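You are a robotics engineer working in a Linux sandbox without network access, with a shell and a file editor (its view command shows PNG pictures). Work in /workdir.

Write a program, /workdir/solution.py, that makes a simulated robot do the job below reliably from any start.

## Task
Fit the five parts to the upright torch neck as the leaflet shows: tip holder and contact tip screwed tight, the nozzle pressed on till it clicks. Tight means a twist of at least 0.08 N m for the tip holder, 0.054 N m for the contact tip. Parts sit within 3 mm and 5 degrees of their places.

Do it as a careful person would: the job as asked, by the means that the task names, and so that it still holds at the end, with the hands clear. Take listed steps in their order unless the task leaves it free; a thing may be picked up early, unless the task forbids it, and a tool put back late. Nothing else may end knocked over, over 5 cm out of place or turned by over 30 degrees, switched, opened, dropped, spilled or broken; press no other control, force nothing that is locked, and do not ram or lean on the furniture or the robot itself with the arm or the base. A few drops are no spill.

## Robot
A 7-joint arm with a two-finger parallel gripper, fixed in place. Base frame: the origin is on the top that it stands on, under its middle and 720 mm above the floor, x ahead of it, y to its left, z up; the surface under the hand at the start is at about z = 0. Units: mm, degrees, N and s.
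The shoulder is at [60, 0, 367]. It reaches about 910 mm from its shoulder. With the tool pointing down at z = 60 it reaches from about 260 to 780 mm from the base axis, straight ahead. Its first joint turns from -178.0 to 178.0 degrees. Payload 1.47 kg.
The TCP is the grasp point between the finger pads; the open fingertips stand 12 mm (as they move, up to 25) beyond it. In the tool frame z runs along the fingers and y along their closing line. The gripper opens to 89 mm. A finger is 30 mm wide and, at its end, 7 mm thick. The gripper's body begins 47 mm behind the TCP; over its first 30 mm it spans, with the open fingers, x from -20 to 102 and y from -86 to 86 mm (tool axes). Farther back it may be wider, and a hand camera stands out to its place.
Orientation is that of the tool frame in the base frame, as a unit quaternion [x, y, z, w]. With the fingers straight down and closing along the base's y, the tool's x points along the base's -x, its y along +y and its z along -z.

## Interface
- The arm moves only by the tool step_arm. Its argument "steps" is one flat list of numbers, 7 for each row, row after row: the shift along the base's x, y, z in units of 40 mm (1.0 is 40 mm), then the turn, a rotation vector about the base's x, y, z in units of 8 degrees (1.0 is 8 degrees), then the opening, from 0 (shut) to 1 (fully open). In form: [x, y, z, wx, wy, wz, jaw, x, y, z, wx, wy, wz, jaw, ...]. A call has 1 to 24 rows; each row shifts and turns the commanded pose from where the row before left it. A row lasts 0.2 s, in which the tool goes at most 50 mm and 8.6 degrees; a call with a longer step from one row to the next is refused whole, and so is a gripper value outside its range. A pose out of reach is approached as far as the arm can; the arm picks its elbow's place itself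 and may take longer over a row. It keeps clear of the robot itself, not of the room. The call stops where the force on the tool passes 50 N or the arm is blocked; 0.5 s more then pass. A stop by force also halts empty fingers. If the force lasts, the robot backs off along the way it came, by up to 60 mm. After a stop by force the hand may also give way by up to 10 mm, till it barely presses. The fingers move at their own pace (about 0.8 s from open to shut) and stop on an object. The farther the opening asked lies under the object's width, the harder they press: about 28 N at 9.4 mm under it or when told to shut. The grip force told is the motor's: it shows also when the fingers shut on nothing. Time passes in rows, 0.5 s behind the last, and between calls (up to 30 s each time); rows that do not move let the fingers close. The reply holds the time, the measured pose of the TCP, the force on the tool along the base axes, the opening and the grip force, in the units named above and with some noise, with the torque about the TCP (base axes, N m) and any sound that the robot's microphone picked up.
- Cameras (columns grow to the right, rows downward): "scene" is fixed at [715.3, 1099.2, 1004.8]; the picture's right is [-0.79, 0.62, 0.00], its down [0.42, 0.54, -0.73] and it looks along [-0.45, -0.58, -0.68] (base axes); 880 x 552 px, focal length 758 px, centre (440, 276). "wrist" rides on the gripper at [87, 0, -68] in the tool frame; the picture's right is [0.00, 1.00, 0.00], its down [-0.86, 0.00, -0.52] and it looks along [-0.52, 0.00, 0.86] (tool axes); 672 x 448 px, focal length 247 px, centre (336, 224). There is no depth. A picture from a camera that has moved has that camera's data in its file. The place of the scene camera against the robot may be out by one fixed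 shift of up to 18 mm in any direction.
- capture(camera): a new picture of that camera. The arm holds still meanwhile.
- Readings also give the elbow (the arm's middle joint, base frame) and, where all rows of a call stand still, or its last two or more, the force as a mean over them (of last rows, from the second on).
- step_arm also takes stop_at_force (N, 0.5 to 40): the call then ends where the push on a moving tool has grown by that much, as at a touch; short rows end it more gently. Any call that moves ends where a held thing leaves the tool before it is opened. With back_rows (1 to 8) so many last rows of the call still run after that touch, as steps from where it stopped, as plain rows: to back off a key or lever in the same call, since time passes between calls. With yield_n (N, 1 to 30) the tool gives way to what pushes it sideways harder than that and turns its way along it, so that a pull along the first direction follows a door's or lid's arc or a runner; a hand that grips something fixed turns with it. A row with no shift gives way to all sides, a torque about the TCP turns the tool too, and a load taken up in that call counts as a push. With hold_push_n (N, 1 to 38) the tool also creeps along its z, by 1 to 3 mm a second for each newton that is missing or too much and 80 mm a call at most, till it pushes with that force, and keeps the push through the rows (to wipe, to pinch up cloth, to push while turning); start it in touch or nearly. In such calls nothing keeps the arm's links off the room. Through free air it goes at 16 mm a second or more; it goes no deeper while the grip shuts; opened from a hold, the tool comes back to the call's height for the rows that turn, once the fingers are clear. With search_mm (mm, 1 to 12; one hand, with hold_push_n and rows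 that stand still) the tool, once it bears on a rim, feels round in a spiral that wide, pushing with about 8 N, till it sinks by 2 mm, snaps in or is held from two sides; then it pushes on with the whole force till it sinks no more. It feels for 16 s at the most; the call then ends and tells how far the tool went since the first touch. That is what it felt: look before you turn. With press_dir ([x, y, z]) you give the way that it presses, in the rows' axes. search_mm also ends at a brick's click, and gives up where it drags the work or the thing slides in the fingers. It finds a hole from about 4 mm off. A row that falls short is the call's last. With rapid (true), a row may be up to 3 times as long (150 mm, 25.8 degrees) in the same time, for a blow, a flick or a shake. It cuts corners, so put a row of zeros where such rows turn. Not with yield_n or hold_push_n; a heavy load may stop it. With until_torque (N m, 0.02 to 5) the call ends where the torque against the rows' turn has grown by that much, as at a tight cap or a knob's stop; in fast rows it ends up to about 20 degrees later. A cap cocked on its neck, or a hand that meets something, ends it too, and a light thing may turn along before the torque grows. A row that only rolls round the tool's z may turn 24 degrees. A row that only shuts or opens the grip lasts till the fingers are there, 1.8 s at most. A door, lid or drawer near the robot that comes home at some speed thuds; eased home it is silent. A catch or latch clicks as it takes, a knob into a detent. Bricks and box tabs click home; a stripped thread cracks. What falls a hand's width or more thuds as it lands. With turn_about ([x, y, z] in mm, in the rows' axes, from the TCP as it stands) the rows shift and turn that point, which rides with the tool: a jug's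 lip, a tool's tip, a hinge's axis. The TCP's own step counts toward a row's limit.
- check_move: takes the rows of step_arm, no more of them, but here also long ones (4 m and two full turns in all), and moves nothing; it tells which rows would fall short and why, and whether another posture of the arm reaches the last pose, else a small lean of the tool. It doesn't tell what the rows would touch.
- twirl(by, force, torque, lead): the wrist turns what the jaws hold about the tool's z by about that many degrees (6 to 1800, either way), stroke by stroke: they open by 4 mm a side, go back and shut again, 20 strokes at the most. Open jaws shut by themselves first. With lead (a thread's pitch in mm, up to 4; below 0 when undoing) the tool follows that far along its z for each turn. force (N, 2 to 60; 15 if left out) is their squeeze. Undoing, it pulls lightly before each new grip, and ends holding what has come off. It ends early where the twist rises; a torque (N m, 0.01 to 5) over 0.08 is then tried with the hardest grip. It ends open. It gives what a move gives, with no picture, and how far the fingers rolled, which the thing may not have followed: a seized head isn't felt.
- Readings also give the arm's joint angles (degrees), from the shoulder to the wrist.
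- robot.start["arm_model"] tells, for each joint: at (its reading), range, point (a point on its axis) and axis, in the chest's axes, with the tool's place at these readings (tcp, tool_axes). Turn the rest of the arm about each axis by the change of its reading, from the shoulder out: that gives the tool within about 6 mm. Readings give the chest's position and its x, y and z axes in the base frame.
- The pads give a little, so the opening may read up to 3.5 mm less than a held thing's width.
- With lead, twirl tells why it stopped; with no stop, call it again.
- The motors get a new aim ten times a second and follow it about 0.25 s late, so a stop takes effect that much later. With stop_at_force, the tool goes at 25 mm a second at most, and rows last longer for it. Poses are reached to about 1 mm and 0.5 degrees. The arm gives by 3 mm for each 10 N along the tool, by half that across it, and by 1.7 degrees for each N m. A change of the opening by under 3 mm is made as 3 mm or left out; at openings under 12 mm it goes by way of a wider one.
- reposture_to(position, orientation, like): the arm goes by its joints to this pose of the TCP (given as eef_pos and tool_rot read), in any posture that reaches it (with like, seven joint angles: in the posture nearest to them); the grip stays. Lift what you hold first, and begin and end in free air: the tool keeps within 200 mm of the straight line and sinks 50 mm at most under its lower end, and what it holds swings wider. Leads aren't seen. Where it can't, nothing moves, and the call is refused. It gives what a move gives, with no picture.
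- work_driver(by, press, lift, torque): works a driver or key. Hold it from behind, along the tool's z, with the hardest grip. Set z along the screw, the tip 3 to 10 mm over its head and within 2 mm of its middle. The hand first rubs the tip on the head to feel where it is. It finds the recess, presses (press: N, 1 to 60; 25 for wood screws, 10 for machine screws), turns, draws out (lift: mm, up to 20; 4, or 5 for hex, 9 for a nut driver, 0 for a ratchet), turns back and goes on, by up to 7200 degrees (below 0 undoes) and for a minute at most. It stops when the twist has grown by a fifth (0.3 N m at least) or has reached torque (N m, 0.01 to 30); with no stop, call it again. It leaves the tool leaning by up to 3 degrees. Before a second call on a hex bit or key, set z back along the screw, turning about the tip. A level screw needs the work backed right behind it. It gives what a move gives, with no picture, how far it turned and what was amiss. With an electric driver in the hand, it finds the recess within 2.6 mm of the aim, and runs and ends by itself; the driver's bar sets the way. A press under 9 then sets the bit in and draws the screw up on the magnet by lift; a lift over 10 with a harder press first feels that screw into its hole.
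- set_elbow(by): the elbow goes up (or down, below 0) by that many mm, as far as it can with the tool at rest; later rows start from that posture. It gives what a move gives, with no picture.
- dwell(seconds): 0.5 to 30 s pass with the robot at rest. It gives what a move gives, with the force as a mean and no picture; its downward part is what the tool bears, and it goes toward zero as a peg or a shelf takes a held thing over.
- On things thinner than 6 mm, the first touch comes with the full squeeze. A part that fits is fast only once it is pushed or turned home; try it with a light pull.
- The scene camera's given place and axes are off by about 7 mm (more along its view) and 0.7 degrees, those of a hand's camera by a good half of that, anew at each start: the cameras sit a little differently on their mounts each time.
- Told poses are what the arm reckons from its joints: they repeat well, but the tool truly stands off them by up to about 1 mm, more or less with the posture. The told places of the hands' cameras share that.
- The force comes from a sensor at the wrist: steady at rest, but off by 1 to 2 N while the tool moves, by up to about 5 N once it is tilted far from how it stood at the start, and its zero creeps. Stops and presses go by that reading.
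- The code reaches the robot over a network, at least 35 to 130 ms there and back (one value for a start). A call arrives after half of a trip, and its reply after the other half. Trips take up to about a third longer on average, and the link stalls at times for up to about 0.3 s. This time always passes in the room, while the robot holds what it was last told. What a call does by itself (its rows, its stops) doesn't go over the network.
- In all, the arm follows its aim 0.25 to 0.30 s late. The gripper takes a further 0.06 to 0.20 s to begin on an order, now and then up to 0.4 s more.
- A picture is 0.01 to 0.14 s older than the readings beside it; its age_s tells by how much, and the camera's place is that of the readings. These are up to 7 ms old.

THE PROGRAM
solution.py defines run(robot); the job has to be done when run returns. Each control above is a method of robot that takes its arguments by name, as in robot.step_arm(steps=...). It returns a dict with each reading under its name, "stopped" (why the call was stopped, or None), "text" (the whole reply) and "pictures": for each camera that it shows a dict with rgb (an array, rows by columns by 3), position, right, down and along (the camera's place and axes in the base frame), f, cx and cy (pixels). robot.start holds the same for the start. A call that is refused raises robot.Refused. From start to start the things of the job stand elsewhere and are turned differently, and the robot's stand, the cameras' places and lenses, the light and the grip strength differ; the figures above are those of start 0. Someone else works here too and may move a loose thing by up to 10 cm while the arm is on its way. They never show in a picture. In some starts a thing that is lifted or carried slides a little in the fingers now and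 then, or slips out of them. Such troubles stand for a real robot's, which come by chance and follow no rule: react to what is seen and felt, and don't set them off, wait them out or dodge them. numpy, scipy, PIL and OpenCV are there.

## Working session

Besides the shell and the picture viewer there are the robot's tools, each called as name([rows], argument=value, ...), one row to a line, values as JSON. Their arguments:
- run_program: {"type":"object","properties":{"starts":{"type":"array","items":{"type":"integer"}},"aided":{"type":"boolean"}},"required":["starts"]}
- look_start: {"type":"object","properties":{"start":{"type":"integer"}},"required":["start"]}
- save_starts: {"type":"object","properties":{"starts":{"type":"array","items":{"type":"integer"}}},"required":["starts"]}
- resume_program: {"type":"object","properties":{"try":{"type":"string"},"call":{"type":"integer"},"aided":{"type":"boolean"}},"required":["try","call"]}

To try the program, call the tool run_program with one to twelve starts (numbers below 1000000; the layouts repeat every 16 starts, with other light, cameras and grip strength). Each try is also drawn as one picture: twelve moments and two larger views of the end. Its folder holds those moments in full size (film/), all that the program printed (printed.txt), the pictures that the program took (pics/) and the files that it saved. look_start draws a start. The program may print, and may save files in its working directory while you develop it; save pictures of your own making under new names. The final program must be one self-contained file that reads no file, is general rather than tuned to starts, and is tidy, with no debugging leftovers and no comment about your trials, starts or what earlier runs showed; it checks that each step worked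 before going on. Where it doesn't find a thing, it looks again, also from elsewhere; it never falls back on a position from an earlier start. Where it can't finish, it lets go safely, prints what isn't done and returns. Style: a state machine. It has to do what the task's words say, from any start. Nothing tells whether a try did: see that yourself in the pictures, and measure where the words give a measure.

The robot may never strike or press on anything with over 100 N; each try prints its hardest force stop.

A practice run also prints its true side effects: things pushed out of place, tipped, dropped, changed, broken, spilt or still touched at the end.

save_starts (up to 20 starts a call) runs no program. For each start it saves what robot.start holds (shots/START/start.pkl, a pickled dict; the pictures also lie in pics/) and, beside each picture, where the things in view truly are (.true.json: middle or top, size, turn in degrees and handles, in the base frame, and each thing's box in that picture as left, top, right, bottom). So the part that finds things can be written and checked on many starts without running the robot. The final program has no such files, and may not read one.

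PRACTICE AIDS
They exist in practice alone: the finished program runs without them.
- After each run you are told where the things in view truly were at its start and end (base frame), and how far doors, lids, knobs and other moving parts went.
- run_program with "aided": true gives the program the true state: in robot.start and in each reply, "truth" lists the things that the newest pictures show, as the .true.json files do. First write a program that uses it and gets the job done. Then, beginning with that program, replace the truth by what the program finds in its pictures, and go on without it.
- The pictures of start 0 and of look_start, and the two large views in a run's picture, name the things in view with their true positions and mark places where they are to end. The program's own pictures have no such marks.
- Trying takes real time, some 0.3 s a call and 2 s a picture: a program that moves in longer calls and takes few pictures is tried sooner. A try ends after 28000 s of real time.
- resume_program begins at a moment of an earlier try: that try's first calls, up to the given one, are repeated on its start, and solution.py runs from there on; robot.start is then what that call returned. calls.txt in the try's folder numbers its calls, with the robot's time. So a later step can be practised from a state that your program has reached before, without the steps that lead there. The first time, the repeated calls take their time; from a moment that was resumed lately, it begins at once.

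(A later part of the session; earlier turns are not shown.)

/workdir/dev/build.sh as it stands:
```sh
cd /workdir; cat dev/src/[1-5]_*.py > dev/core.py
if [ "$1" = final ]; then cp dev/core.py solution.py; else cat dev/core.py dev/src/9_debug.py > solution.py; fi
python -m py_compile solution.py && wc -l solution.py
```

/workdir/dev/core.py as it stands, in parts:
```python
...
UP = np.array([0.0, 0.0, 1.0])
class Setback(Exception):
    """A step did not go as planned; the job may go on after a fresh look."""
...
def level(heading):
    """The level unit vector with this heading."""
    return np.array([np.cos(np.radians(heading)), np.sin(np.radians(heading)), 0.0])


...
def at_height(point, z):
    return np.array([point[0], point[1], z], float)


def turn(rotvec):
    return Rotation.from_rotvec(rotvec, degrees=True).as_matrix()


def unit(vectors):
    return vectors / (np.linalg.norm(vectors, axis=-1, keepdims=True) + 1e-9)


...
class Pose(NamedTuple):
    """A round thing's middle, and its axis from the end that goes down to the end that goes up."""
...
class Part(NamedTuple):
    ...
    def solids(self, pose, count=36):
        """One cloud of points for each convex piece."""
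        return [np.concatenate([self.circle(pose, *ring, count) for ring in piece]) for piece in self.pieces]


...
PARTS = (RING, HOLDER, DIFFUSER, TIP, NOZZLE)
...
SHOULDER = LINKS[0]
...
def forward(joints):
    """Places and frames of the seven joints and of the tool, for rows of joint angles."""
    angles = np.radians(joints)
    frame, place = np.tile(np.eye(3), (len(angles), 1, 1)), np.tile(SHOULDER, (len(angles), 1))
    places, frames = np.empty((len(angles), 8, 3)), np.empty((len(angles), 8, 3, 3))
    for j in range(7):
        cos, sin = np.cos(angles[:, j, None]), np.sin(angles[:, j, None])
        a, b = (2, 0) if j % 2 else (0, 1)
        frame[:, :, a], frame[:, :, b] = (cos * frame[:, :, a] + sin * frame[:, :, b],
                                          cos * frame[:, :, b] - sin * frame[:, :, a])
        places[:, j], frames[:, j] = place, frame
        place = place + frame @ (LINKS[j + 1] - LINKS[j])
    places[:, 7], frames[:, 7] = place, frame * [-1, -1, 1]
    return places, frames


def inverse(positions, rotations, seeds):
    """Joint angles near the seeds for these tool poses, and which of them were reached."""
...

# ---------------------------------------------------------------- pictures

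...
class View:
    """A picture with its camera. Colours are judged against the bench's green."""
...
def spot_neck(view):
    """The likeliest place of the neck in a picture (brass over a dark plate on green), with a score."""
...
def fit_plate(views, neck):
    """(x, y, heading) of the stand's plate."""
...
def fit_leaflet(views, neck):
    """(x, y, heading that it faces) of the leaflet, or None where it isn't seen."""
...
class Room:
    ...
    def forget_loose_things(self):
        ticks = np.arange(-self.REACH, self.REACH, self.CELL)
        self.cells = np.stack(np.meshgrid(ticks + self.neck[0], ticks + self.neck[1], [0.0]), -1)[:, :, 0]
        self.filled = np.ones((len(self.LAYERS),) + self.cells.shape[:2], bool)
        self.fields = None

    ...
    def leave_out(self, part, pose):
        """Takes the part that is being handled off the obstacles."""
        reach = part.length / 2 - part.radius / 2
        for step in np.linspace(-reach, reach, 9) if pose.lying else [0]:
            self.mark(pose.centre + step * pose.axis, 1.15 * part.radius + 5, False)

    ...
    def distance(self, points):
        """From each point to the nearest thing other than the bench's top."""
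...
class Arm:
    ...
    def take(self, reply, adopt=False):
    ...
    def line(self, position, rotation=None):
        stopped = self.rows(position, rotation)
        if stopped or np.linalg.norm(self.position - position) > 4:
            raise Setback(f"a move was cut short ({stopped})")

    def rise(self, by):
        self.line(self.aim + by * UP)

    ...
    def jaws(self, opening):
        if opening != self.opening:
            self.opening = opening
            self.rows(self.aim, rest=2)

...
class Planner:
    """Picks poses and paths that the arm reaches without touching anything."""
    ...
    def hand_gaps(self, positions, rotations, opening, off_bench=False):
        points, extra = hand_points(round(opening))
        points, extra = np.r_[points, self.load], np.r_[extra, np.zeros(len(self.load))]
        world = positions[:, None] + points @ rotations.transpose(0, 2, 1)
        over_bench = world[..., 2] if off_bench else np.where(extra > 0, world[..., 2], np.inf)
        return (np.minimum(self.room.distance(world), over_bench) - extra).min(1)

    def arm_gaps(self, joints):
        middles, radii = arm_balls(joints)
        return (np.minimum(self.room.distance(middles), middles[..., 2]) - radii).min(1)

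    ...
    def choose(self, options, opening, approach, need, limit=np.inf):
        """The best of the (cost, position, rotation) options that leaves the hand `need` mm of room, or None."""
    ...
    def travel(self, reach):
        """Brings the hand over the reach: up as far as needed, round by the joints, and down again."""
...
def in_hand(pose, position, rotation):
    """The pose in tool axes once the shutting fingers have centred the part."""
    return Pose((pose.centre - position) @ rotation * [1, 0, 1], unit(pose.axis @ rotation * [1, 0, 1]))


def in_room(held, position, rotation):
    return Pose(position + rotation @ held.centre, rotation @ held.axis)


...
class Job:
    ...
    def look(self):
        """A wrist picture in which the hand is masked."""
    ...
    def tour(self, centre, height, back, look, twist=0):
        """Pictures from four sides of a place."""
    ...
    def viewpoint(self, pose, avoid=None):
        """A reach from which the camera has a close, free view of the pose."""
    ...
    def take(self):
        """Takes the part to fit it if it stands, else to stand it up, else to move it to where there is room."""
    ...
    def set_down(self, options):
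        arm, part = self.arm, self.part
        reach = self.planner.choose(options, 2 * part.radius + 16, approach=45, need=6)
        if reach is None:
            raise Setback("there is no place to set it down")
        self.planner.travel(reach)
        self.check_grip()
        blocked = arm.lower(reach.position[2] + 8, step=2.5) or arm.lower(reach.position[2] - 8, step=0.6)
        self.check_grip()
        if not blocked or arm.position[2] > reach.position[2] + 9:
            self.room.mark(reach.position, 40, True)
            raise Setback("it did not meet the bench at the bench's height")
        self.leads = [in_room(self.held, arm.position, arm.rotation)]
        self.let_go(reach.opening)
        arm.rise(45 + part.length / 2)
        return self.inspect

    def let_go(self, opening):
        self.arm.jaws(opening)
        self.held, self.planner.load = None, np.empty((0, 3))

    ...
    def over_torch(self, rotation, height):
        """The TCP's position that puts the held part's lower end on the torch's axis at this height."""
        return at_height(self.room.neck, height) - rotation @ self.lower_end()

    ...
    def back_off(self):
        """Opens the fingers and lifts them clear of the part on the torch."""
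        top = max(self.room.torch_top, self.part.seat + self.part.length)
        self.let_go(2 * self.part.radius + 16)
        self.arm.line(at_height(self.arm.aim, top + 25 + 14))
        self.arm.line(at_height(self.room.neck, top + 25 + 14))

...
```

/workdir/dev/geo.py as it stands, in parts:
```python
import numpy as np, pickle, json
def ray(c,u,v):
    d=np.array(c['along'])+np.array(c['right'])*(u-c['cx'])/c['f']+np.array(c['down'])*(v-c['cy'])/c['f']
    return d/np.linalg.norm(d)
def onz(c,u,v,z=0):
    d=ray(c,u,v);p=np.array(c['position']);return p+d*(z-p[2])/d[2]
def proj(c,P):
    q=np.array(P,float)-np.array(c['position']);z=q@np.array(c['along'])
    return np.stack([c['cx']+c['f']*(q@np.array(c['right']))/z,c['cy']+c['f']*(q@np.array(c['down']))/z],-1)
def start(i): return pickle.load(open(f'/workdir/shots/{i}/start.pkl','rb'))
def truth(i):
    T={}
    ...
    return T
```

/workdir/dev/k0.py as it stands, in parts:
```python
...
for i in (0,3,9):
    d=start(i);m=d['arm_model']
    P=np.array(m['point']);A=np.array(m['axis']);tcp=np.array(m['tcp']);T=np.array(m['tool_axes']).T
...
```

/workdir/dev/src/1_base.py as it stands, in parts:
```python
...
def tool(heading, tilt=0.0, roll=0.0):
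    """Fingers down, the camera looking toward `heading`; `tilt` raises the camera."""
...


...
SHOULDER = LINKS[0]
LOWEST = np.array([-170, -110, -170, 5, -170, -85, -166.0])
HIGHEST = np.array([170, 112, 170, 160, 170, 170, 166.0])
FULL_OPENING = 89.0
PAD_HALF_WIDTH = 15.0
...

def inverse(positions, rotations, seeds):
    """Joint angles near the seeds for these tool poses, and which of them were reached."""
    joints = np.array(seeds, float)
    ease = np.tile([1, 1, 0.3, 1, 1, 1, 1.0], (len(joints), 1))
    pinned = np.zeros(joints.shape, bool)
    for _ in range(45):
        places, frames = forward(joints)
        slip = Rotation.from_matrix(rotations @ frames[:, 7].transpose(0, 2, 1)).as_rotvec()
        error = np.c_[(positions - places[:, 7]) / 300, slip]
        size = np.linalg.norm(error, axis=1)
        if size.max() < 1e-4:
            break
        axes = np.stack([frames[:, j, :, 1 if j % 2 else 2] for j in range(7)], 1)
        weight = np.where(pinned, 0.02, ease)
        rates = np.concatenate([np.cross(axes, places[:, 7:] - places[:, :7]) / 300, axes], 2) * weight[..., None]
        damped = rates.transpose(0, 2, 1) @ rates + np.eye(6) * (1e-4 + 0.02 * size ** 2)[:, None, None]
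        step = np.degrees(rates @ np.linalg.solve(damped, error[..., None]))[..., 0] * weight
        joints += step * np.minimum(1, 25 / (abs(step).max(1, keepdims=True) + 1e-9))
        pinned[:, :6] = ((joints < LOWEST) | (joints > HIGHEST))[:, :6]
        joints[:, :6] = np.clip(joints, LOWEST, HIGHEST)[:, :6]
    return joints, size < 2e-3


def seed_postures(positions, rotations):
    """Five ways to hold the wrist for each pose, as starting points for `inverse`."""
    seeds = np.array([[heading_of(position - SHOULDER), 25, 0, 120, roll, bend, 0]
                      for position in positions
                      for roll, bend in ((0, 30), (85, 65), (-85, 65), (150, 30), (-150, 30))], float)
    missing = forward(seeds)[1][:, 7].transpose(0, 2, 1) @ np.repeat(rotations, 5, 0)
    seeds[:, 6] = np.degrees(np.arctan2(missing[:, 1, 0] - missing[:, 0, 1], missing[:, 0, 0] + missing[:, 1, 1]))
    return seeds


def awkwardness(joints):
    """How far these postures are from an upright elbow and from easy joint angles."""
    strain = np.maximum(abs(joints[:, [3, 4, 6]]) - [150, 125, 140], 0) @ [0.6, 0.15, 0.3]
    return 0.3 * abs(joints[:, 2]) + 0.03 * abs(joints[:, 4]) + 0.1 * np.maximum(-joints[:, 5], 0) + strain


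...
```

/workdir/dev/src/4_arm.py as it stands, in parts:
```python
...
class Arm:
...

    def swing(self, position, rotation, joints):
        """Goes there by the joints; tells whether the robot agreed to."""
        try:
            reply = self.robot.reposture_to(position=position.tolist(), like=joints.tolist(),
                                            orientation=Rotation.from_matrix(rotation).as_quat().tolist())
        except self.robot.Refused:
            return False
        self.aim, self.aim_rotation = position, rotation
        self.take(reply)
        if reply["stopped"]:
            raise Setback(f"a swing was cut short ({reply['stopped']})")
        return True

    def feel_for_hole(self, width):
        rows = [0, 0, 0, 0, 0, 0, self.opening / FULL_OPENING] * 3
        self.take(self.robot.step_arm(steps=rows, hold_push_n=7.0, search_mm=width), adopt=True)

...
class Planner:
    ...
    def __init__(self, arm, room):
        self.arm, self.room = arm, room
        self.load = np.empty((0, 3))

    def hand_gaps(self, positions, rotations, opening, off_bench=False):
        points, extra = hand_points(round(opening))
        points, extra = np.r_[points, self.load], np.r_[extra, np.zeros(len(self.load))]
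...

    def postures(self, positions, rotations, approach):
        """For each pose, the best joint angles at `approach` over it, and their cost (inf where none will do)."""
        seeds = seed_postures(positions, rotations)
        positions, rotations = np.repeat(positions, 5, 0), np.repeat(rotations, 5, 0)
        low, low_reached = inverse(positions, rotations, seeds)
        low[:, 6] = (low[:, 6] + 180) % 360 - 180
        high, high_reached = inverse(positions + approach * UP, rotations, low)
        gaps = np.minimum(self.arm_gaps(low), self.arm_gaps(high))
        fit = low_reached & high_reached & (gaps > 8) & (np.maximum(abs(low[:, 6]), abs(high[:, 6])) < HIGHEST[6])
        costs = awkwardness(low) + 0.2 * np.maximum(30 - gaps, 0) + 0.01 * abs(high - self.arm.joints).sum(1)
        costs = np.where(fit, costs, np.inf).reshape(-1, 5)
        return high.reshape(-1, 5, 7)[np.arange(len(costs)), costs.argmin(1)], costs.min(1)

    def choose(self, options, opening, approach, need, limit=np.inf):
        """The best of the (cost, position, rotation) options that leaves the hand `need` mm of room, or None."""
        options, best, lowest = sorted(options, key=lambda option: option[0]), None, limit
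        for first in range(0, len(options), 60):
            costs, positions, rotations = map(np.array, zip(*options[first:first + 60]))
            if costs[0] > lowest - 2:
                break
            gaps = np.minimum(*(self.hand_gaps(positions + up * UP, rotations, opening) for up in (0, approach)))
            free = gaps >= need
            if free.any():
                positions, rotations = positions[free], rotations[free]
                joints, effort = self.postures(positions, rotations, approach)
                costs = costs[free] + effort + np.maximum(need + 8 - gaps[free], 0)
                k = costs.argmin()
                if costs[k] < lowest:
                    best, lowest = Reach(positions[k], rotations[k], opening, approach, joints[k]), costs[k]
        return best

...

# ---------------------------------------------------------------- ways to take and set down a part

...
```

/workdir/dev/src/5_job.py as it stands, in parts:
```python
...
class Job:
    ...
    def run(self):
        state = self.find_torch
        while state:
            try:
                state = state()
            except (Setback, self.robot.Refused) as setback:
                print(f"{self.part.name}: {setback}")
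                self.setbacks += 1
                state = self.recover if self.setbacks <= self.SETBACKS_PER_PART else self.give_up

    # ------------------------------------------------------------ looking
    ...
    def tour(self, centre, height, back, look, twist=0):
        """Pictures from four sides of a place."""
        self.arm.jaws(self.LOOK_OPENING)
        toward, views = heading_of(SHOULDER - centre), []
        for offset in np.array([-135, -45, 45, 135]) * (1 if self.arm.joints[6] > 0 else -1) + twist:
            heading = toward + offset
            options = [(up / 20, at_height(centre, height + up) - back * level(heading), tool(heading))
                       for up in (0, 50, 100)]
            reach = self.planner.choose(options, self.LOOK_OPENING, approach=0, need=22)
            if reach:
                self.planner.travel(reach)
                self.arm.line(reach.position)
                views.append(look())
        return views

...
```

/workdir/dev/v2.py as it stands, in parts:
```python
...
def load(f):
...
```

```bash
cd /workdir; cat > dev/mock.py <<'E'
"""Planning-only mock: truth geometry, kinematic arm."""
import sys,time,pickle,os;sys.path.insert(0,'/workdir/dev')
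from core import *
import core
from geo import start,truth
np.set_printoptions(precision=1,suppress=True,linewidth=200)
def layout(i):
    f=f'/workdir/dev/lay{i}.pkl'
    if os.path.exists(f): return pickle.load(open(f,'rb'))
    s=start(i);v=View(s['pictures']['scene']);neck=spot_neck(v)[1];plate=fit_plate([v],neck);neck=at_height(plate,0)
    L=fit_leaflet([v],neck);T=truth(i)
    if 'leaflet' in T:
        c=np.array(T['leaflet']['centre']);h=T['leaflet']['yaw']+90
        if level(h)@(neck-c)<0:h+=180
        L=np.array([c[0],c[1],h])
    r=(neck,plate,L,T,{k:s[k] for k in s if k!='pictures'});pickle.dump(r,open(f,'wb'));return r
class Bot:
    class Refused(Exception):pass
    def __init__(s,st): s.start=st;s.q=np.array(st['joint angles'],float);s.w=89.;p,f=forward(s.q[None]);s.p,s.R=p[0,7],f[0,7];s.t=0
    def rep(s,stopped=None): return dict(eef_pos=s.p,tool_rot=Rotation.from_matrix(s.R).as_quat(),grip_width=s.w,stopped=stopped,text='',**{'joint angles':s.q})
    def step_arm(s,steps,**k):
        for r in np.reshape(steps,(-1,7)):
            s.p=s.p+r[:3]*40;s.R=turn(r[3:6]*8)@s.R;s.w=r[6]*89 if r[6] else s.w
            if r[:6].any():
                q,ok=inverse(s.p[None],s.R[None],s.q[None]);s.q=q[0]
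                if not ok[0] or abs(s.q[6])>175: return s.rep(f'IK {s.p} {s.q}')
        return s.rep()
    def reposture_to(s,position,orientation,like):
        s.p=np.array(position);s.R=Rotation.from_quat(orientation).as_matrix();s.q=np.array(like);return s.rep()
class Mock(Job):
    def setup(s,i,rng=None,verbose=False):
        neck,plate,L,T,_=layout(i);r=s.room;r.neck,r.plate,r.leaflet=neck,plate,L;s.calibrated=True;s.v=verbose;s.hist=[]
        s.true={p.name:Pose(np.array(T[p.name]['centre'],float),UP if T[p.name]['tilt']==0 else level(T[p.name]['yaw']-90)) for p in PARTS}
        front=unit((neck-SHOULDER)*[1,1,0]) if L is None else level(L[2])
        if rng is not None:
            for p in PARTS:
                for _ in range(50):
                    o=s.true[p.name];c=o.centre+rng.uniform(0,100)*level(rng.uniform(0,360))*(rng.random()<.5)
                    n=Pose(c,o.axis if not o.lying else level(rng.uniform(0,360)))
                    pts=np.concatenate(p.solids(n,8));pts=np.r_[pts,[n.centre]]
                    if r.distance(pts).min()>6 and np.linalg.norm((c-SHOULDER)[:2])<770 and all(np.linalg.norm(c-s.true[x.name].centre)>(p.length+x.length)/2+15 for x in PARTS if x is not p):
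                        s.true[p.name]=n;break
        s.paint()
    def paint(s):
        r=s.room;r.forget_loose_things();r.filled[:]=False
        far=(np.linalg.norm(r.cells-r.neck,axis=2)>400)|(r.distance(r.cells+2*UP)<0);r.filled[:,far]=True
        for p in s.to_fit:
            o=s.true[p.name]
            for k in np.linspace(-p.length/2+p.radius*.7,p.length/2-p.radius*.7,15) if o.lying else [0]:
                m=np.linalg.norm((r.cells-o.centre-k*o.axis)[...,:2],axis=2)<p.radius+3
                for l,(h,_) in zip(r.filled,r.LAYERS):
                    if h<2*o.centre[2]+4:l[m]=True
        r.fields=None
    def note(s,*a):
        s.hist.append(a[0])
        if s.v:print('   ',*a)
    def search(s):
        s.room.filled=None;n=len(s.tour(s.room.neck,250,50,lambda:0));s.paint()
        if n<4:s.note(f'tour{n}')
        s.leads=[s.true[s.part.name]];return s.inspect
    def inspect(s):
        s.paint();s.arm.jaws(s.LOOK_OPENING);pose=s.true[s.part.name];reach=s.viewpoint(pose)
        if reach is None: raise Setback('no viewpoint')
        s.planner.travel(reach);s.arm.line(reach.position);s.pose=pose;s.room.leave_out(s.part,pose);return s.take
    def grasp(s,reach):
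        s.planner.travel(reach);s.arm.jaws(reach.opening);s.arm.line(reach.position);s.robot.w=2*s.part.radius;s.arm.jaws(0.)
        s.held=in_hand(s.pose,s.arm.position,s.arm.rotation);s.planner.load=np.concatenate(s.part.solids(s.held,8))
        s.note('g','tilt',round(np.degrees(np.arccos(-reach.rotation[2,2]))),reach.position,reach.opening,s.arm.joints.round(),s.held);s.arm.rise(reach.approach)
    def set_down(s,options):
        part=s.part;reach=s.planner.choose(options,2*part.radius+16,approach=45,need=6)
        if reach is None: raise Setback('no place')
        s.planner.travel(reach);s.arm.line(reach.position);s.true[part.name]=in_room(s.held,s.arm.position,s.arm.rotation)
        s.note('up' if s.true[part.name].upright else 'aside',s.true[part.name],s.arm.joints.round());s.let_go(reach.opening);s.arm.rise(45+part.length/2);return s.inspect
    def slip_on(s):
        part=s.part;s.arm.line(s.over_torch(s.arm.aim_rotation,part.seat));s.back_off();s.note('OK|',s.arm.joints.round())
        s.room.torch_top=max(s.room.torch_top,part.home+part.length);s.to_fit.pop(0);s.moves=0;return s.search if s.to_fit else None
    def give_up(s): raise Setback('gave up')
    def run(s):
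        st=s.search
        while st:
            try: st=st()
            except Setback as e:
                s.note(f'FAIL[{s.part.name} {st.__name__} {e} {s.true[s.part.name].centre} r{np.linalg.norm((s.true[s.part.name].centre-SHOULDER)[:2]):.0f}]')
                if s.v: raise
                s.held=None;s.planner.load=np.empty((0,3));s.to_fit.pop(0);s.moves=0
                s.robot.__init__(s.robot.start);s.arm.take(s.robot.rep(),True);st=s.search if s.to_fit else None
def one(i,seed=None,v=False):
    j=Mock(Bot(layout(i)[4]));j.setup(i,None if seed is None else np.random.default_rng(seed*16+i),v);t=time.time();j.run()
    return f"{i} {seed} {' '.join(j.hist)} {time.time()-t:.0f}s"
def _one(a):return one(*a)
if __name__=='__main__':
    from multiprocessing import Pool
    seeds=[None] if len(sys.argv)<2 else range(int(sys.argv[1]),int(sys.argv[2]))
    with Pool(2) as P:
        for r in P.imap(_one,[(i,s) for s in seeds for i in range(16)]):
            if seeds==[None] or 'FAIL' in r or r.count('aside')>3:print(r,flush=True)
E
export OMP_NUM_THREADS=1 OPENBLAS_NUM_THREADS=1; time python dev/mock.py; python -c "
import sys;sys.path.insert(0,'dev')
from mock import *
for i in range(16):print(i,layout(i)[:3])"
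```

```text
0 (array([145.7, 421.6,   0. ]), array([145.7, 421.6,  90.2]), array([-221. ,  388.1,  351.5]))
1 (array([460.6, 170.7,   0. ]), array([460.6, 170.7,  45.5]), array([211., 416., 315.]))
2 (array([403.4, 255.2,   0. ]), array([403.4, 255.2,  -1.8]), array([504., -54.,  94.]))
3 (array([505. , 210.3,   0. ]), array([505. , 210.3,  45.5]), array([680., -42., 131.]))
4 (array([499.8, 191.7,   0. ]), array([499.8, 191.7,  44.8]), array([687., -56., 122.]))
5 (array([ 416.4, -263.3,    0. ]), array([ 416.4, -263.3,  133.8]), array([ 195.7, -488. ,  407.8]))
6 (array([ 429.3, -259.9,    0. ]), array([ 429.3, -259.9,  135.8]), array([ 200. , -476.6,  397.8]))
7 (array([215.2, 421.1,   0. ]), array([215.2, 421.1,  90.2]), array([ -7.8, 515.7, 376.8]))
8 (array([267.7, 447.2,   0. ]), array([267.7, 447.2,  90.5]), array([-70., 542., 373.]))
9 (array([271.7, 408.4,   0. ]), array([271.7, 408.4,  93. ]), array([ 71.2, 368.8, 386. ]))
10 (array([478.4, 207.8,   0. ]), array([478.4, 207.8,  -1.5]), array([499.3, -92. , 458. ]))
11 (array([339.7, 340.7,   0. ]), array([339.7, 340.7,  47. ]), array([448.,  51., 127.]))
12 (array([ 495.4, -202.3,    0. ]), array([ 495.4, -202.3,  133.8]), array([ 219., -391.,  400.]))
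13 (array([ 485.5, -200.3,    0. ]), array([ 485.5, -200.3,    1.8]), array([ 565.4, -515.1,  448.8]))
14 (array([446.4, 197. ,   0. ]), array([446.4, 197. ,  44. ]), array([244., 495., 315.]))
15 (array([453.7, 254.2,   0. ]), array([453.7, 254.2,  -0.8]), array([412.4, -44.3, 465. ]))/workdir/dev/core.py:645: RuntimeWarning: overflow encountered in multiply
  self.fields = [(cv2.distanceTransform(1 - layer, cv2.DIST_L2, 5) - 0.5) * self.CELL for layer in layers]
/workdir/dev/core.py:645: RuntimeWarning: overflow encountered in multiply
  self.fields = [(cv2.distanceTransform(1 - layer, cv2.DIST_L2, 5) - 0.5) * self.CELL for layer in layers]
multiprocessing.pool.RemoteTraceback: 
"""
Traceback (most recent call last):
  File "/workdir/dev/mock.py", line 90, in _one
    def _one(a):return one(*a)
                       ~~~^^^^
  File "/workdir/dev/mock.py", line 88, in one
    j=Mock(Bot(layout(i)[4]));j.setup(i,None if seed is None else np.random.default_rng(seed*16+i),v);t=time.time();j.run()
                                                                                                                    ~~~~~^^
  File "/workdir/dev/mock.py", line 81, in run
    try: st=st()
            ~~^^
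  File "/workdir/dev/core.py", line 1260, in carry_to_torch
    self.over_view = self.look()
                     ~~~~~~~~~^^
  File "/workdir/dev/core.py", line 999, in look
    view = View(self.robot.capture(camera="wrist")["pictures"]["wrist"])
                ^^^^^^^^^^^^^^^^^^
AttributeError: 'Bot' object has no attribute 'capture'
"""

The above exception was the direct cause of the following exception:

Traceback (most recent call last):
  File "/workdir/dev/mock.py", line 95, in <module>
    for r in P.imap(_one,[(i,s) for s in seeds for i in range(16)]):
             ~~~~~~^^^^^^^^^^^^^^^^^^^^^^^^^^^^^^^^^^^^^^^^^^^^^^^^
AttributeError: 'Bot' object has no attribute 'capture'

real	0m6.974s
user	0m12.854s
sys	0m0.457s
```

```bash
cd /workdir; python - <<'E'
s=open('dev/mock.py').read()
s=s.replace("    def note(s,*a):","    def look(s): return None\n    def note(s,*a):")
s=s.replace("far=(np.linalg.norm(r.cells-r.neck,axis=2)>400)|(r.distance(r.cells+2*UP)<0);r.filled[:,far]=True","r.filled[:,0:4,0:4]=True\n        if not hasattr(s,'far'): s.far=(np.linalg.norm(r.cells-r.neck,axis=2)>400)|(r.distance(r.cells+2*UP)<0)\n        r.filled[:,s.far]=True")
open('dev/mock.py','w').write(s)
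E
export OMP_NUM_THREADS=1 OPENBLAS_NUM_THREADS=1; time python dev/mock.py
```

```text
0 None FAIL[insulating ring take there is no free way for the arm [119. 285.   6.] r291] g aside g up g OK| g OK| g aside g up g OK| g up g OK| 11s/workdir/dev/mock.py:71: RuntimeWarning: invalid value encountered in arccos
  s.note('g','tilt',round(np.degrees(np.arccos(-reach.rotation[2,2]))),reach.position,reach.opening,s.arm.joints.round(),s.held);s.arm.rise(reach.approach)
multiprocessing.pool.RemoteTraceback: 
"""
Traceback (most recent call last):
  File "/workdir/dev/mock.py", line 93, in _one
    def _one(a):return one(*a)
                       ~~~^^^^
  File "/workdir/dev/mock.py", line 91, in one
    j=Mock(Bot(layout(i)[4]));j.setup(i,None if seed is None else np.random.default_rng(seed*16+i),v);t=time.time();j.run()
                                                                                                                    ~~~~~^^
  File "/workdir/dev/mock.py", line 84, in run
    try: st=st()
            ~~^^
  File "/workdir/dev/core.py", line 1136, in take
    self.grasp(reach)
    ~~~~~~~~~~^^^^^^^
  File "/workdir/dev/mock.py", line 71, in grasp
    s.note('g','tilt',round(np.degrees(np.arccos(-reach.rotation[2,2]))),reach.position,reach.opening,s.arm.joints.round(),s.held);s.arm.rise(reach.approach)
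                      ~~~~~^^^^^^^^^^^^^^^^^^^^^^^^^^^^^^^^^^^^^^^^^^^^^
ValueError: cannot convert float NaN to integer
"""

The above exception was the direct cause of the following exception:

Traceback (most recent call last):
  File "/workdir/dev/mock.py", line 98, in <module>
    for r in P.imap(_one,[(i,s) for s in seeds for i in range(16)]):
             ~~~~~~^^^^^^^^^^^^^^^^^^^^^^^^^^^^^^^^^^^^^^^^^^^^^^^^
ValueError: cannot convert float NaN to integer

real	0m12.443s
user	0m23.931s
sys	0m0.294s
```

```bash
cd /workdir; sed -i 's/np.arccos(-reach.rotation\[2,2\])/np.arccos(min(1,-reach.rotation[2,2]))/' dev/mock.py; export OMP_NUM_THREADS=1 OPENBLAS_NUM_THREADS=1; time python dev/mock.py
cat > dev/m1.py <<'E'
import sys;sys.path.insert(0,'dev')
from mock import *
def travel(self, reach):
    arm, goal = self.arm, reach.position + reach.approach * UP
    print('travel from',arm.joints,'to',reach.joints)
    for height in (0, 100, 140, 190, 240, 300, 360, 420):
        ends = np.array([at_height(end, max(end[2], height)) for end in (arm.aim, goal)])
        (first, last), reached = inverse(ends, np.array([arm.rotation, reach.rotation]), [arm.joints, reach.joints])
        path = np.linspace(first, last, 3 + int(abs(last - first).max() / 2.5))
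        places, frames = forward(path)
        print(height,reached,first,last,self.arm_gaps(path).min(),self.hand_gaps(places[:, 7], frames[:, 7], arm.width, off_bench=True).min())
old=Planner.travel
def t(self,reach):
    try: old(self,reach)
    except Setback: travel(self,reach);raise
Planner.travel=t
one(int(sys.argv[1]),None if len(sys.argv)<3 else int(sys.argv[2]),True)
E
python dev/m1.py 0 2>&1 | head -12
```

```text
0 None FAIL[insulating ring take there is no free way for the arm [119. 285.   6.] r291] g aside g up g OK| g OK| g aside g up g OK| g up g OK| 11s
1 None g FAIL[insulating ring carry_to_torch a move was cut short (IK [280.  227.  101.5] [ 45.9   3.7   0.  160.    0.   16.1  -0.1]) [280. 227.   6.] r316] FAIL[tip holder take there is no free way for the arm [224.  77.   8.] r181] g OK| g up g OK| g up g OK| 9s
2 None g OK| g aside g up g OK| g OK| g up g OK| g up g OK| 10s
3 None FAIL[insulating ring search there is no free way for the arm [649. 402.   6.] r713] FAIL[tip holder search there is no free way for the arm [438.  20.   8.] r379] FAIL[gas diffuser search there is no free way for the arm [382. 276.  10.] r424] FAIL[contact tip search there is no free way for the arm [367. 136.   6.] r336] FAIL[gas nozzle search there is no free way for the arm [639. 159.  14.] r600] 0s
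4 None FAIL[insulating ring search there is no free way for the arm [526.  98.   6.] r476] FAIL[tip holder search there is no free way for the arm [406. 269.   8.] r438] FAIL[gas diffuser search there is no free way for the arm [386. 174.  10.] r370] FAIL[contact tip search there is no free way for the arm [394.  15.   6.] r334] FAIL[gas nozzle search there is no free way for the arm [636. 323.  14.] r660] 0s
5 None g OK| g up g OK| g OK| g up g OK| g up g OK| 11s
6 None g OK| g up g OK| g OK| g up g OK| g aside g up g OK| 11s
7 None g OK| g aside g up g OK| g OK| g aside g up g OK| g aside g up g OK| 13s
8 None FAIL[insulating ring search there is no free way for the arm [115. 392.   6.] r396] FAIL[tip holder search there is no free way for the arm [211. 317.   8.] r351] FAIL[gas diffuser search there is no free way for the arm [278. 354.  10.] r416] FAIL[contact tip search there is no free way for the arm [162. 475.   6.] r486] FAIL[gas nozzle search there is no free way for the arm [239. 730.  14.] r752] 0s
9 None g OK| g aside g up g OK| FAIL[gas diffuser take there is no way to take hold of it [204. 331.  10.] r361] g up g OK| g aside g up g OK| 13s
10 None g FAIL[insulating ring carry_to_torch there is no free way for the arm [320. 103.   6.] r280] g up g OK| g OK| g up g OK| g up g OK| 10s
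11 None g OK| g aside g up g OK| g OK| g aside g up g OK| g aside g up g OK| 12s
12 None g OK| g up g OK| g OK| g up g OK| g aside g up g OK| 11s
13 None g OK| g aside g up g OK| g OK| g up g OK| g up g OK| 11s
14 None g up g OK| g up g OK| g FAIL[gas diffuser carry_to_torch there is no free way for the arm [267.  91.  10.] r226] g up g OK| g aside g up g OK| 12s
15 None g OK| g up g OK| g OK| g aside g up g OK| g aside g up g OK| 11s
travel from [ 73.9   9.9  -0.  158.4   0.   11.7  33.9] to [ 16.7  16.6  48.5 160.  -55.   15.1  40.1]
0 [ True  True] [ 73.9   9.9  -0.  158.4   0.   11.7  33.9] [ 16.7  16.6  48.5 160.  -55.   15.1  40.1] 50.75489842683916 14.344978327361162
100 [ True  True] [ 73.9   5.   -0.  158.9   0.   16.1  33.9] [-15.8  26.6  80.4 160.  -61.9  30.   43.8] 54.438098885371176 0.49561366103373683
140 [ True  True] [ 73.9  -4.3  -0.  158.9   0.   25.4  33.9] [  7.2 -40.6  82.1 160.   62.   46.9 -43.2] -90.97603780197714 46.546694522673036
190 [ True  True] [ 73.9 -14.1   0.  157.1   0.   36.9  33.9] [ 21.2 -39.6  62.4 160.   46.2  51.4 -34. ] -53.735073479205425 75.97474950892119
240 [ True  True] [ 73.9 -21.5  -0.  153.6  -0.   47.9  33.9] [ 24.9 -46.   52.7 156.6  40.2  62.3 -32.2] -56.21983144379 114.79920100805501
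300 [ True  True] [ 73.9 -27.3  -0.  147.4   0.   59.9  33.9] [ 20.7 -54.   47.8 149.8  38.1  76.5 -34.7] -69.14647461467762 118.05367701553172
360 [ True  True] [ 73.9 -30.1  -0.  139.4  -0.   70.7  33.9] [ 16.2 -56.9  43.3 141.3  35.2  87.4 -36.3] -76.2269498903643 115.7647986917411
420 [ True  True] [ 73.9 -30.4  -0.  129.8   0.   80.6  33.9] [ 13.4 -55.4  39.2 131.6  31.5  95.8 -36.2] -75.69268837083801 114.37659161738858
    FAIL[insulating ring take there is no free way for the arm [119. 285.   6.] r291]
Traceback (most recent call last):
  File "/workdir/dev/m1.py", line 17, in <module>
real	1m23.063s
user	2m35.071s
sys	0m0.696s
```

```bash
cd /workdir; python - <<'E'
import sys;sys.path.insert(0,'dev')
from mock import *
s=start(0)
for j in s['arm_model']['joints'] if 'joints' in s['arm_model'] else s['arm_model']: print(j)
for i in range(16):
    s=start(i);print(i,s['eef_pos'],s['joint angles'])
for r in (180,220,260,290,320,350):
  for z in (27,100):
    p=np.array([[60+r,0,z]],float);R=tool(90)[None]
    q,ok=inverse(np.repeat(p,5,0),np.repeat(R,5,0),seed_postures(p,R))
    print(r,z,[ (q[k].round().astype(int).tolist(),round(awkwardness(q)[k])) for k in (0,1,3) if ok[k]])
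E
```

```text
at
range
point
axis
slides
tcp
tool_axes
0 [195.6, 335.4, 371.7] [60.4, -22.6, 6.6, 131.6, 2.7, 70.9, -114.3]
1 [384.2, 370.5, 368.6] [41.7, 3.1, 7.3, 106.5, -0.4, 70.6, -130.8]
2 [475.9, 223.3, 384.1] [22.1, -1.2, 6.1, 108.9, 0.1, 72.4, -151.9]
3 [447.4, -119.4, 322.3] [-105.5, -53.0, 68.3, 126.4, 48.3, 83.1, 123.3]
4 [452.7, -96.8, 378.8] [-99.6, -47.3, 62.7, 120.1, 40.9, 87.1, 130.8]
5 [458.2, -67.7, 395.4] [-95.6, -47.0, 61.4, 117.8, 39.8, 89.5, 135.3]
6 [427.5, 7.1, 339.9] [78.5, -50.2, -59.3, 131.7, -42.0, 82.5, -141.8]
7 [264.1, 303.5, 363.2] [47.6, -21.5, 7.5, 132.1, 2.9, 69.3, -126.5]
8 [-81.9, 443.4, 383.7] [99.7, -2.5, 7.9, 110.4, 0.4, 72.1, -72.5]
9 [369.9, 128.5, 385.0] [68.3, -36.0, -35.6, 132.9, -20.5, 78.5, -137.5]
10 [320.1, 399.3, 373.0] [50.0, -0.1, 6.9, 109.5, 0.0, 70.7, -123.1]
11 [509.7, 3.7, 383.4] [90.1, -33.1, -72.7, 111.9, -32.1, 80.7, -153.8]
12 [353.7, -288.0, 371.9] [-51.0, -12.7, 6.0, 122.9, 1.4, 69.8, 134.3]
13 [188.2, -399.6, 319.5] [-77.2, -9.0, 4.8, 128.0, 0.9, 60.9, 107.1]
14 [439.2, 197.8, 359.1] [52.1, -9.9, -23.0, 121.4, -4.2, 67.8, -149.0]
15 [214.3, 349.8, 313.8] [58.5, -16.0, 7.2, 135.6, 2.3, 60.3, -115.7]
180 27 [([24, 22, -6, 160, 135, 3, -26], 13), ([20, 22, -4, 159, 138, 2, -31], 13), ([17, 23, -1, 158, 143, 1, -38], 12)]
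180 100 [([-22, 7, 26, 157, 170, -17, -77], 26)]
220 27 [([23, 23, -4, 158, 111, 2, -2], 9), ([12, 24, 5, 155, 120, -2, -14], 8), ([3, 26, 7, 149, 148, -6, -49], 11)]
220 100 [([-14, 12, 17, 150, 170, -20, -78], 19)]
260 27 [([1, 23, 14, 160, 68, -6, 36], 13), ([9, 23, 7, 158, 79, -3, 27], 10), ([-4, 30, 11, 140, 152, -11, -57], 13)]
260 100 [([-11, 17, 14, 141, 170, -23, -78], 18)]
290 27 [([5, 22, 4, 160, 33, -2, 64], 8), ([13, 23, -1, 157, 57, 0, 46], 6), ([-6, 33, 13, 134, 154, -15, -60], 14)]
290 100 [([-9, 20, 12, 135, 170, -25, -79], 18)]
320 27 [([0, 23, 0, 156, 0, 0, 90], 4), ([13, 24, -4, 154, 40, 3, 59], 5), ([-8, 36, 14, 127, 155, -19, -63], 15)]
320 100 [([0, 5, 0, 160, 0, 16, 90], 6), ([2, 5, -2, 160, 1, 16, 90], 6), ([-9, 24, 11, 128, 170, -28, -79], 18)]
350 27 [([0, 25, 0, 151, 0, 4, 90], 0), ([13, 26, -6, 149, 29, 6, 68], 3), ([-10, 39, 15, 120, 155, -23, -64], 16)]
350 100 [([0, 8, 0, 154, 0, 18, 90], 2), ([3, 9, -3, 154, 1, 18, 89], 3), ([-11, 29, 14, 122, 167, -31, -77], 19)]
```

```bash
cd /workdir; python - <<'E'
import sys;sys.path.insert(0,'dev')
from mock import *
s=start(0)
for k in ('range','slides'):print(s['arm_model'][k])
print(s['text'])
E
grep -l "flip" dev/*.py; grep -h "joint angles" runs/00[3-9]*/printed.txt | head -5; grep -i -h "refus\|robot itself\|short" runs/00*/printed.txt | cut -c1-300 | sort | uniq -c | sort -rn | head
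```

```text
[[-175.0, 175.0], [-116.0, 118.0], [-175.0, 175.0], [-3.0, 181.0], [-175.0, 175.0], [-95.0, 178.0], [-175.0, 175.0]]
[False, False, False, False, False, False, False]
t: 0.0
eef_pos: [195.6, 335.4, 371.7]
tool_rot: [0.001, 1.0, 0.0, 0.0]
ft_force: [0.0, 0.0, 0.0]
moment: [0.0, 0.0, 0.0]
grip_width: 88.9
grip_force: 0.0
joint angles: [60.4, -22.6, 6.6, 131.6, 2.7, 70.9, -114.3]
elbow: [23.0, -52.9, 658.0]
chest position: [0.0, 0.1, 366.9]
chest axes: [[1.0, -0.0004, 0.0], [0.0004, 1.0, 0.0], [0.0, 0.0, 1.0]]
dev/core.py
joint angles: [63.0, -1.5, 14.5, 131.9, 0.4, 49.6, -102.8]
dict_keys(['stopped', 'text', 't', 'eef_pos', 'tool_rot', 'ft_force', 'moment', 'grip_width', 'grip_force', 'joint angles', 'elbow', "joints allow a turn about the tool's z of", 'chest position', 'chest axes', 'truth', 'pictures']) 0.6365184783935547
joint angles: [63.0, -1.4, 14.5, 132.1, 0.4, 49.5, -102.8]
dict_keys(['stopped', 'text', 't', 'eef_pos', 'tool_rot', 'ft_force', 'moment', 'grip_width', 'grip_force', 'joint angles', 'elbow', "joints allow a turn about the tool's z of", 'chest position', 'chest axes', 'truth', 'pictures']) 0.5462486743927002
joint angles: [62.7, 11.3, 14.4, 136.6, -5.1, 32.7, -98.7]
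      1  t 85.4 [119.2, 284.5, 64.2] e [ 0.2 -0.5  4.2] [0.   0.   0.11] F [0.3, 0.5, -0.2] M [-0.08, 0.05, 0.01] w 88.9 0.0 [ 77  11   1 164  -1   5  79]  ["out of reach, approached as far as the arm can: row 4 (row 4: the arm would meet the robot's body; short by 4.0 mm and 0.0 degrees)"]
```

```bash
cd /workdir; python - <<'E'
s=open('dev/src/4_arm.py').read()
a=s.index("    def postures(self");b=s.index("    def choose(self")
s=s[:a]+'''    def postures(self, positions, rotations, approach):
        """For each pose, the best joint angles at `approach` over it, and their cost (inf where none will do)."""
        seeds = seed_postures(positions, rotations)
        positions, rotations = np.repeat(positions, 5, 0), np.repeat(rotations, 5, 0)
        high, high_reached = inverse(positions + approach * UP, rotations, seeds)
        high[:, 6] = (high[:, 6] + 180) % 360 - 180
        low, low_reached = inverse(positions, rotations, high)
        gaps = np.minimum(self.arm_gaps(low), self.arm_gaps(high))
        costs = (np.maximum(awkwardness(low), awkwardness(high)) + 0.1 * abs(high - low)[:, [2, 4]].sum(1)
                 + 0.2 * np.maximum(30 - gaps, 0) + 0.005 * abs(high - self.arm.joints).sum(1))
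        for joints in self.shunned:
            costs += 12 * (abs(high - joints).max(1) < 12)
        costs = np.where(low_reached & high_reached & (gaps > 8), costs, np.inf).reshape(-1, 5)
        return high.reshape(-1, 5, 7)[np.arange(len(costs)), costs.argmin(1)], costs.min(1)

'''+s[b:]
a=s.index("    def travel(self");b=s.index("# ---------------------------------------------------------------- ways to take")
s=s[:a]+'''    def lifted(self, joints):
        """The posture itself, then others like it with the hand ever higher and nearer the middle of its range."""
        places, frames = forward(joints[None])
        outward = (places[0, 7] - SHOULDER) * [1, 1, 0]
        inset = unit(outward) * np.clip(np.linalg.norm(outward), 400, 600) - outward
        positions = np.array([places[0, 7] + up * UP + min(up / 150, 1) * inset for up in (40, 90, 160, 250)])
        lifted, reached = inverse(positions, frames[[0] * 4, 7], [joints] * 4)
        return np.r_[[joints], lifted[reached & (within_range(lifted))]]

    def is_free(self, route):
        """Whether the route keeps its distance: as much as its ends have, and more in between."""
        path = np.concatenate([np.linspace(a, b, 3 + int(abs(b - a).max() / 2.5)) for a, b in zip(route, route[1:])])
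        places, frames = forward(path)
        gone = np.r_[0, np.cumsum(np.linalg.norm(np.diff(places[:, 7], axis=0), axis=1))]

        def enough(gaps, full):
            return (gaps >= np.minimum(full, np.minimum(gaps[0] + 0.2 * gone, gaps[-1] + 0.2 * (gone[-1] - gone)) - 3)).all()

        return enough(self.arm_gaps(path), 15) and enough(
            self.hand_gaps(places[:, 7], frames[:, 7], self.arm.width, off_bench=True), 30)

    def travel(self, reach):
        """Brings the hand over the reach by the joints, lifting it at either end as far as needed."""
        self.last_posture = reach.joints
        exits, entries = self.lifted(self.arm.joints), self.lifted(reach.joints)
        for i, j in sorted(np.ndindex(len(exits), len(entries)), key=lambda pair: (sum(pair), max(pair))):
            stops = [exits[i]] * (i > 0) + [entries[j]] * (j > 0) + [reach.joints]
            if self.is_free([self.arm.joints] + stops) and all(map(self.arm.swing, stops)):
                return self.arm.line(reach.position + reach.approach * UP, reach.rotation)
        raise Setback("there is no free way for the arm")


'''+s[b:]
s=s.replace("lifted[reached & (within_range(lifted))]","lifted[reached]")
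s=s.replace('''        self.load = np.empty((0, 3))

    def hand_gaps''','''        self.load = np.empty((0, 3))
        self.shunned, self.last_posture = [], arm.joints

    def hand_gaps''')
a=s.index("    def swing(self");b=s.index("    def feel_for_hole")
s=s[:a]+'''    def swing(self, joints):
        """Goes to this posture; tells whether the robot agreed to."""
        position, rotation = (chain[0, 7] for chain in forward(joints[None]))
        try:
            reply = self.robot.reposture_to(position=position.tolist(), like=joints.tolist(),
                                            orientation=Rotation.from_matrix(rotation).as_quat().tolist())
        except self.robot.Refused:
            return False
        self.aim, self.aim_rotation = position, rotation
        self.take(reply)
        if reply["stopped"]:
            raise Setback(f"a swing was cut short ({reply['stopped']})")
        return True

'''+s[b:]
open('dev/src/4_arm.py','w').write(s)

s=open('dev/src/1_base.py').read()
s=s.replace('''LOWEST = np.array([-170, -110, -170, 5, -170, -85, -166.0])
HIGHEST = np.array([170, 112, 170, 160, 170, 170, 166.0])''','''LOWEST = np.array([-170, -110, -170, 5, -168, -85, -166.0])
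HIGHEST = np.array([170, 112, 170, 160, 168, 170, 166.0])''')
a=s.index("def inverse(");b=s.index("def seed_postures")
s=s[:a]+'''def inverse(positions, rotations, seeds):
    """Joint angles near the seeds for these tool poses, and which of them reach theirs within the joints' ranges."""
    joints = np.array(seeds, float)
    weight = np.tile([1, 1, 0.3, 1, 1, 1, 1.0], (len(joints), 1))
    for _ in range(45):
        places, frames = forward(joints)
        slip = Rotation.from_matrix(rotations @ frames[:, 7].transpose(0, 2, 1)).as_rotvec()
        error = np.c_[(positions - places[:, 7]) / 300, slip]
        size = np.linalg.norm(error, axis=1)
        if size.max() < 1e-4:
            break
        axes = np.stack([frames[:, j, :, 1 if j % 2 else 2] for j in range(7)], 1)
        rates = np.concatenate([np.cross(axes, places[:, 7:] - places[:, :7]) / 300, axes], 2) * weight[..., None]
        damped = rates.transpose(0, 2, 1) @ rates + np.eye(6) * (1e-4 + 0.02 * size ** 2)[:, None, None]
        step = np.degrees(rates @ np.linalg.solve(damped, error[..., None]))[..., 0] * weight
        joints += step * np.minimum(1, 25 / (abs(step).max(1, keepdims=True) + 1e-9))
        joints[:, 4] = np.clip(joints[:, 4], -WRIST_FLIP, WRIST_FLIP)
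        weight[:, 4] = np.where(abs(joints[:, 4]) == WRIST_FLIP, 0.02, 1)
    return joints, (size < 2e-3) & ((joints > LOWEST) & (joints < HIGHEST)).all(1)


'''+s[b:]
s=s.replace("FULL_OPENING = 89.0","WRIST_FLIP = 163.0\nFULL_OPENING = 89.0")
s=s.replace("np.maximum(abs(joints[:, [3, 4, 6]]) - [150, 125, 140], 0) @ [0.6, 0.15, 0.3]","np.maximum(abs(joints[:, [3, 6]]) - [150, 140], 0) @ [0.6, 0.3]")
s=s.replace("0.03 * abs(joints[:, 4])","0.04 * abs(joints[:, 4])")
open('dev/src/1_base.py','w').write(s)
s=open('dev/src/4_arm.py').read()
s=s.replace("        high[:, 6] = (high[:, 6] + 180) % 360 - 180\n","")
open('dev/src/4_arm.py','w').write(s)
s=open('dev/src/5_job.py').read()
s=s.replace('''                self.planner.travel(reach)
                self.arm.line(reach.position)
                views''','''                self.planner.travel(reach)
                views''')
s=s.replace('''            self.planner.travel(reach)
            self.arm.line(reach.position)
            score''','''            self.planner.travel(reach)
            score''')
s=s.replace('''        arm.jaws(reach.opening)
        arm.line(reach.position + reach.approach * UP)
''','''        arm.jaws(reach.opening)
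''')
s=s.replace('''                self.setbacks += 1
''','''                self.setbacks += 1
                self.planner.shunned.append(self.planner.last_posture)
''')
open('dev/src/5_job.py','w').write(s)
E
sh dev/build.sh;export OMP_NUM_THREADS=1 OPENBLAS_NUM_THREADS=1; time python dev/mock.py
```

```text
1460 solution.py
0 None FAIL[insulating ring inspect there is no free way for the arm [119. 285.   6.] r291] g aside g up g OK| g OK| g aside g up g OK| g up g OK| 11s
1 None g OK| g aside g up g OK| g OK| g up g OK| g up g OK| 11s
2 None g OK| g aside g up g OK| g OK| g up g OK| g up g OK| 10s
3 None g OK| g aside g up g OK| g OK| g up g OK| g up g OK| 11s
4 None g OK| g up g OK| FAIL[gas diffuser inspect there is no free way for the arm [386. 174.  10.] r370] g up g OK| g up g OK| 10s
5 None g OK| g up g OK| g OK| FAIL[contact tip inspect there is no free way for the arm [ 341. -173.    6.] r330] g up g OK| 9s
6 None g OK| g up g OK| g OK| FAIL[contact tip take there is no free way for the arm [ 396. -331.    8.] r472] g aside g up g OK| 9s
7 None g OK| g aside g up g OK| g OK| g aside g up g OK| g aside g up g OK| 12s
8 None g OK| g up g OK| FAIL[gas diffuser inspect there is no free way for the arm [278. 354.  10.] r416] g up g OK| g aside g up g OK| 11s
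9 None g OK| g aside g up g OK| FAIL[gas diffuser take there is no way to take hold of it [204. 331.  10.] r361] g up g OK| g aside g up g OK| 13s
10 None FAIL[insulating ring take there is no free way for the arm [320. 103.   6.] r280] g up g OK| g OK| g up g OK| g up g OK| 11s
11 None g OK| g aside g up g OK| g OK| g FAIL[contact tip move_aside there is no free way for the arm [396. 216.   6.] r399] g aside g up g OK| 11s
12 None g OK| g up g OK| g OK| g up g OK| g aside g up g OK| 12s
13 None g OK| g aside g up g OK| g OK| FAIL[contact tip take there is no free way for the arm [ 383. -129.    6.] r348] g up g OK| 10s
14 None g up g OK| g up g OK| g OK| g up g OK| g aside g up g OK| 14s
15 None g OK| g up g OK| g OK| FAIL[contact tip take there is no free way for the arm [422. 163.   6.] r397] g aside g up g OK| 10s
real	1m32.212s
user	3m1.512s
sys	0m0.836s
```

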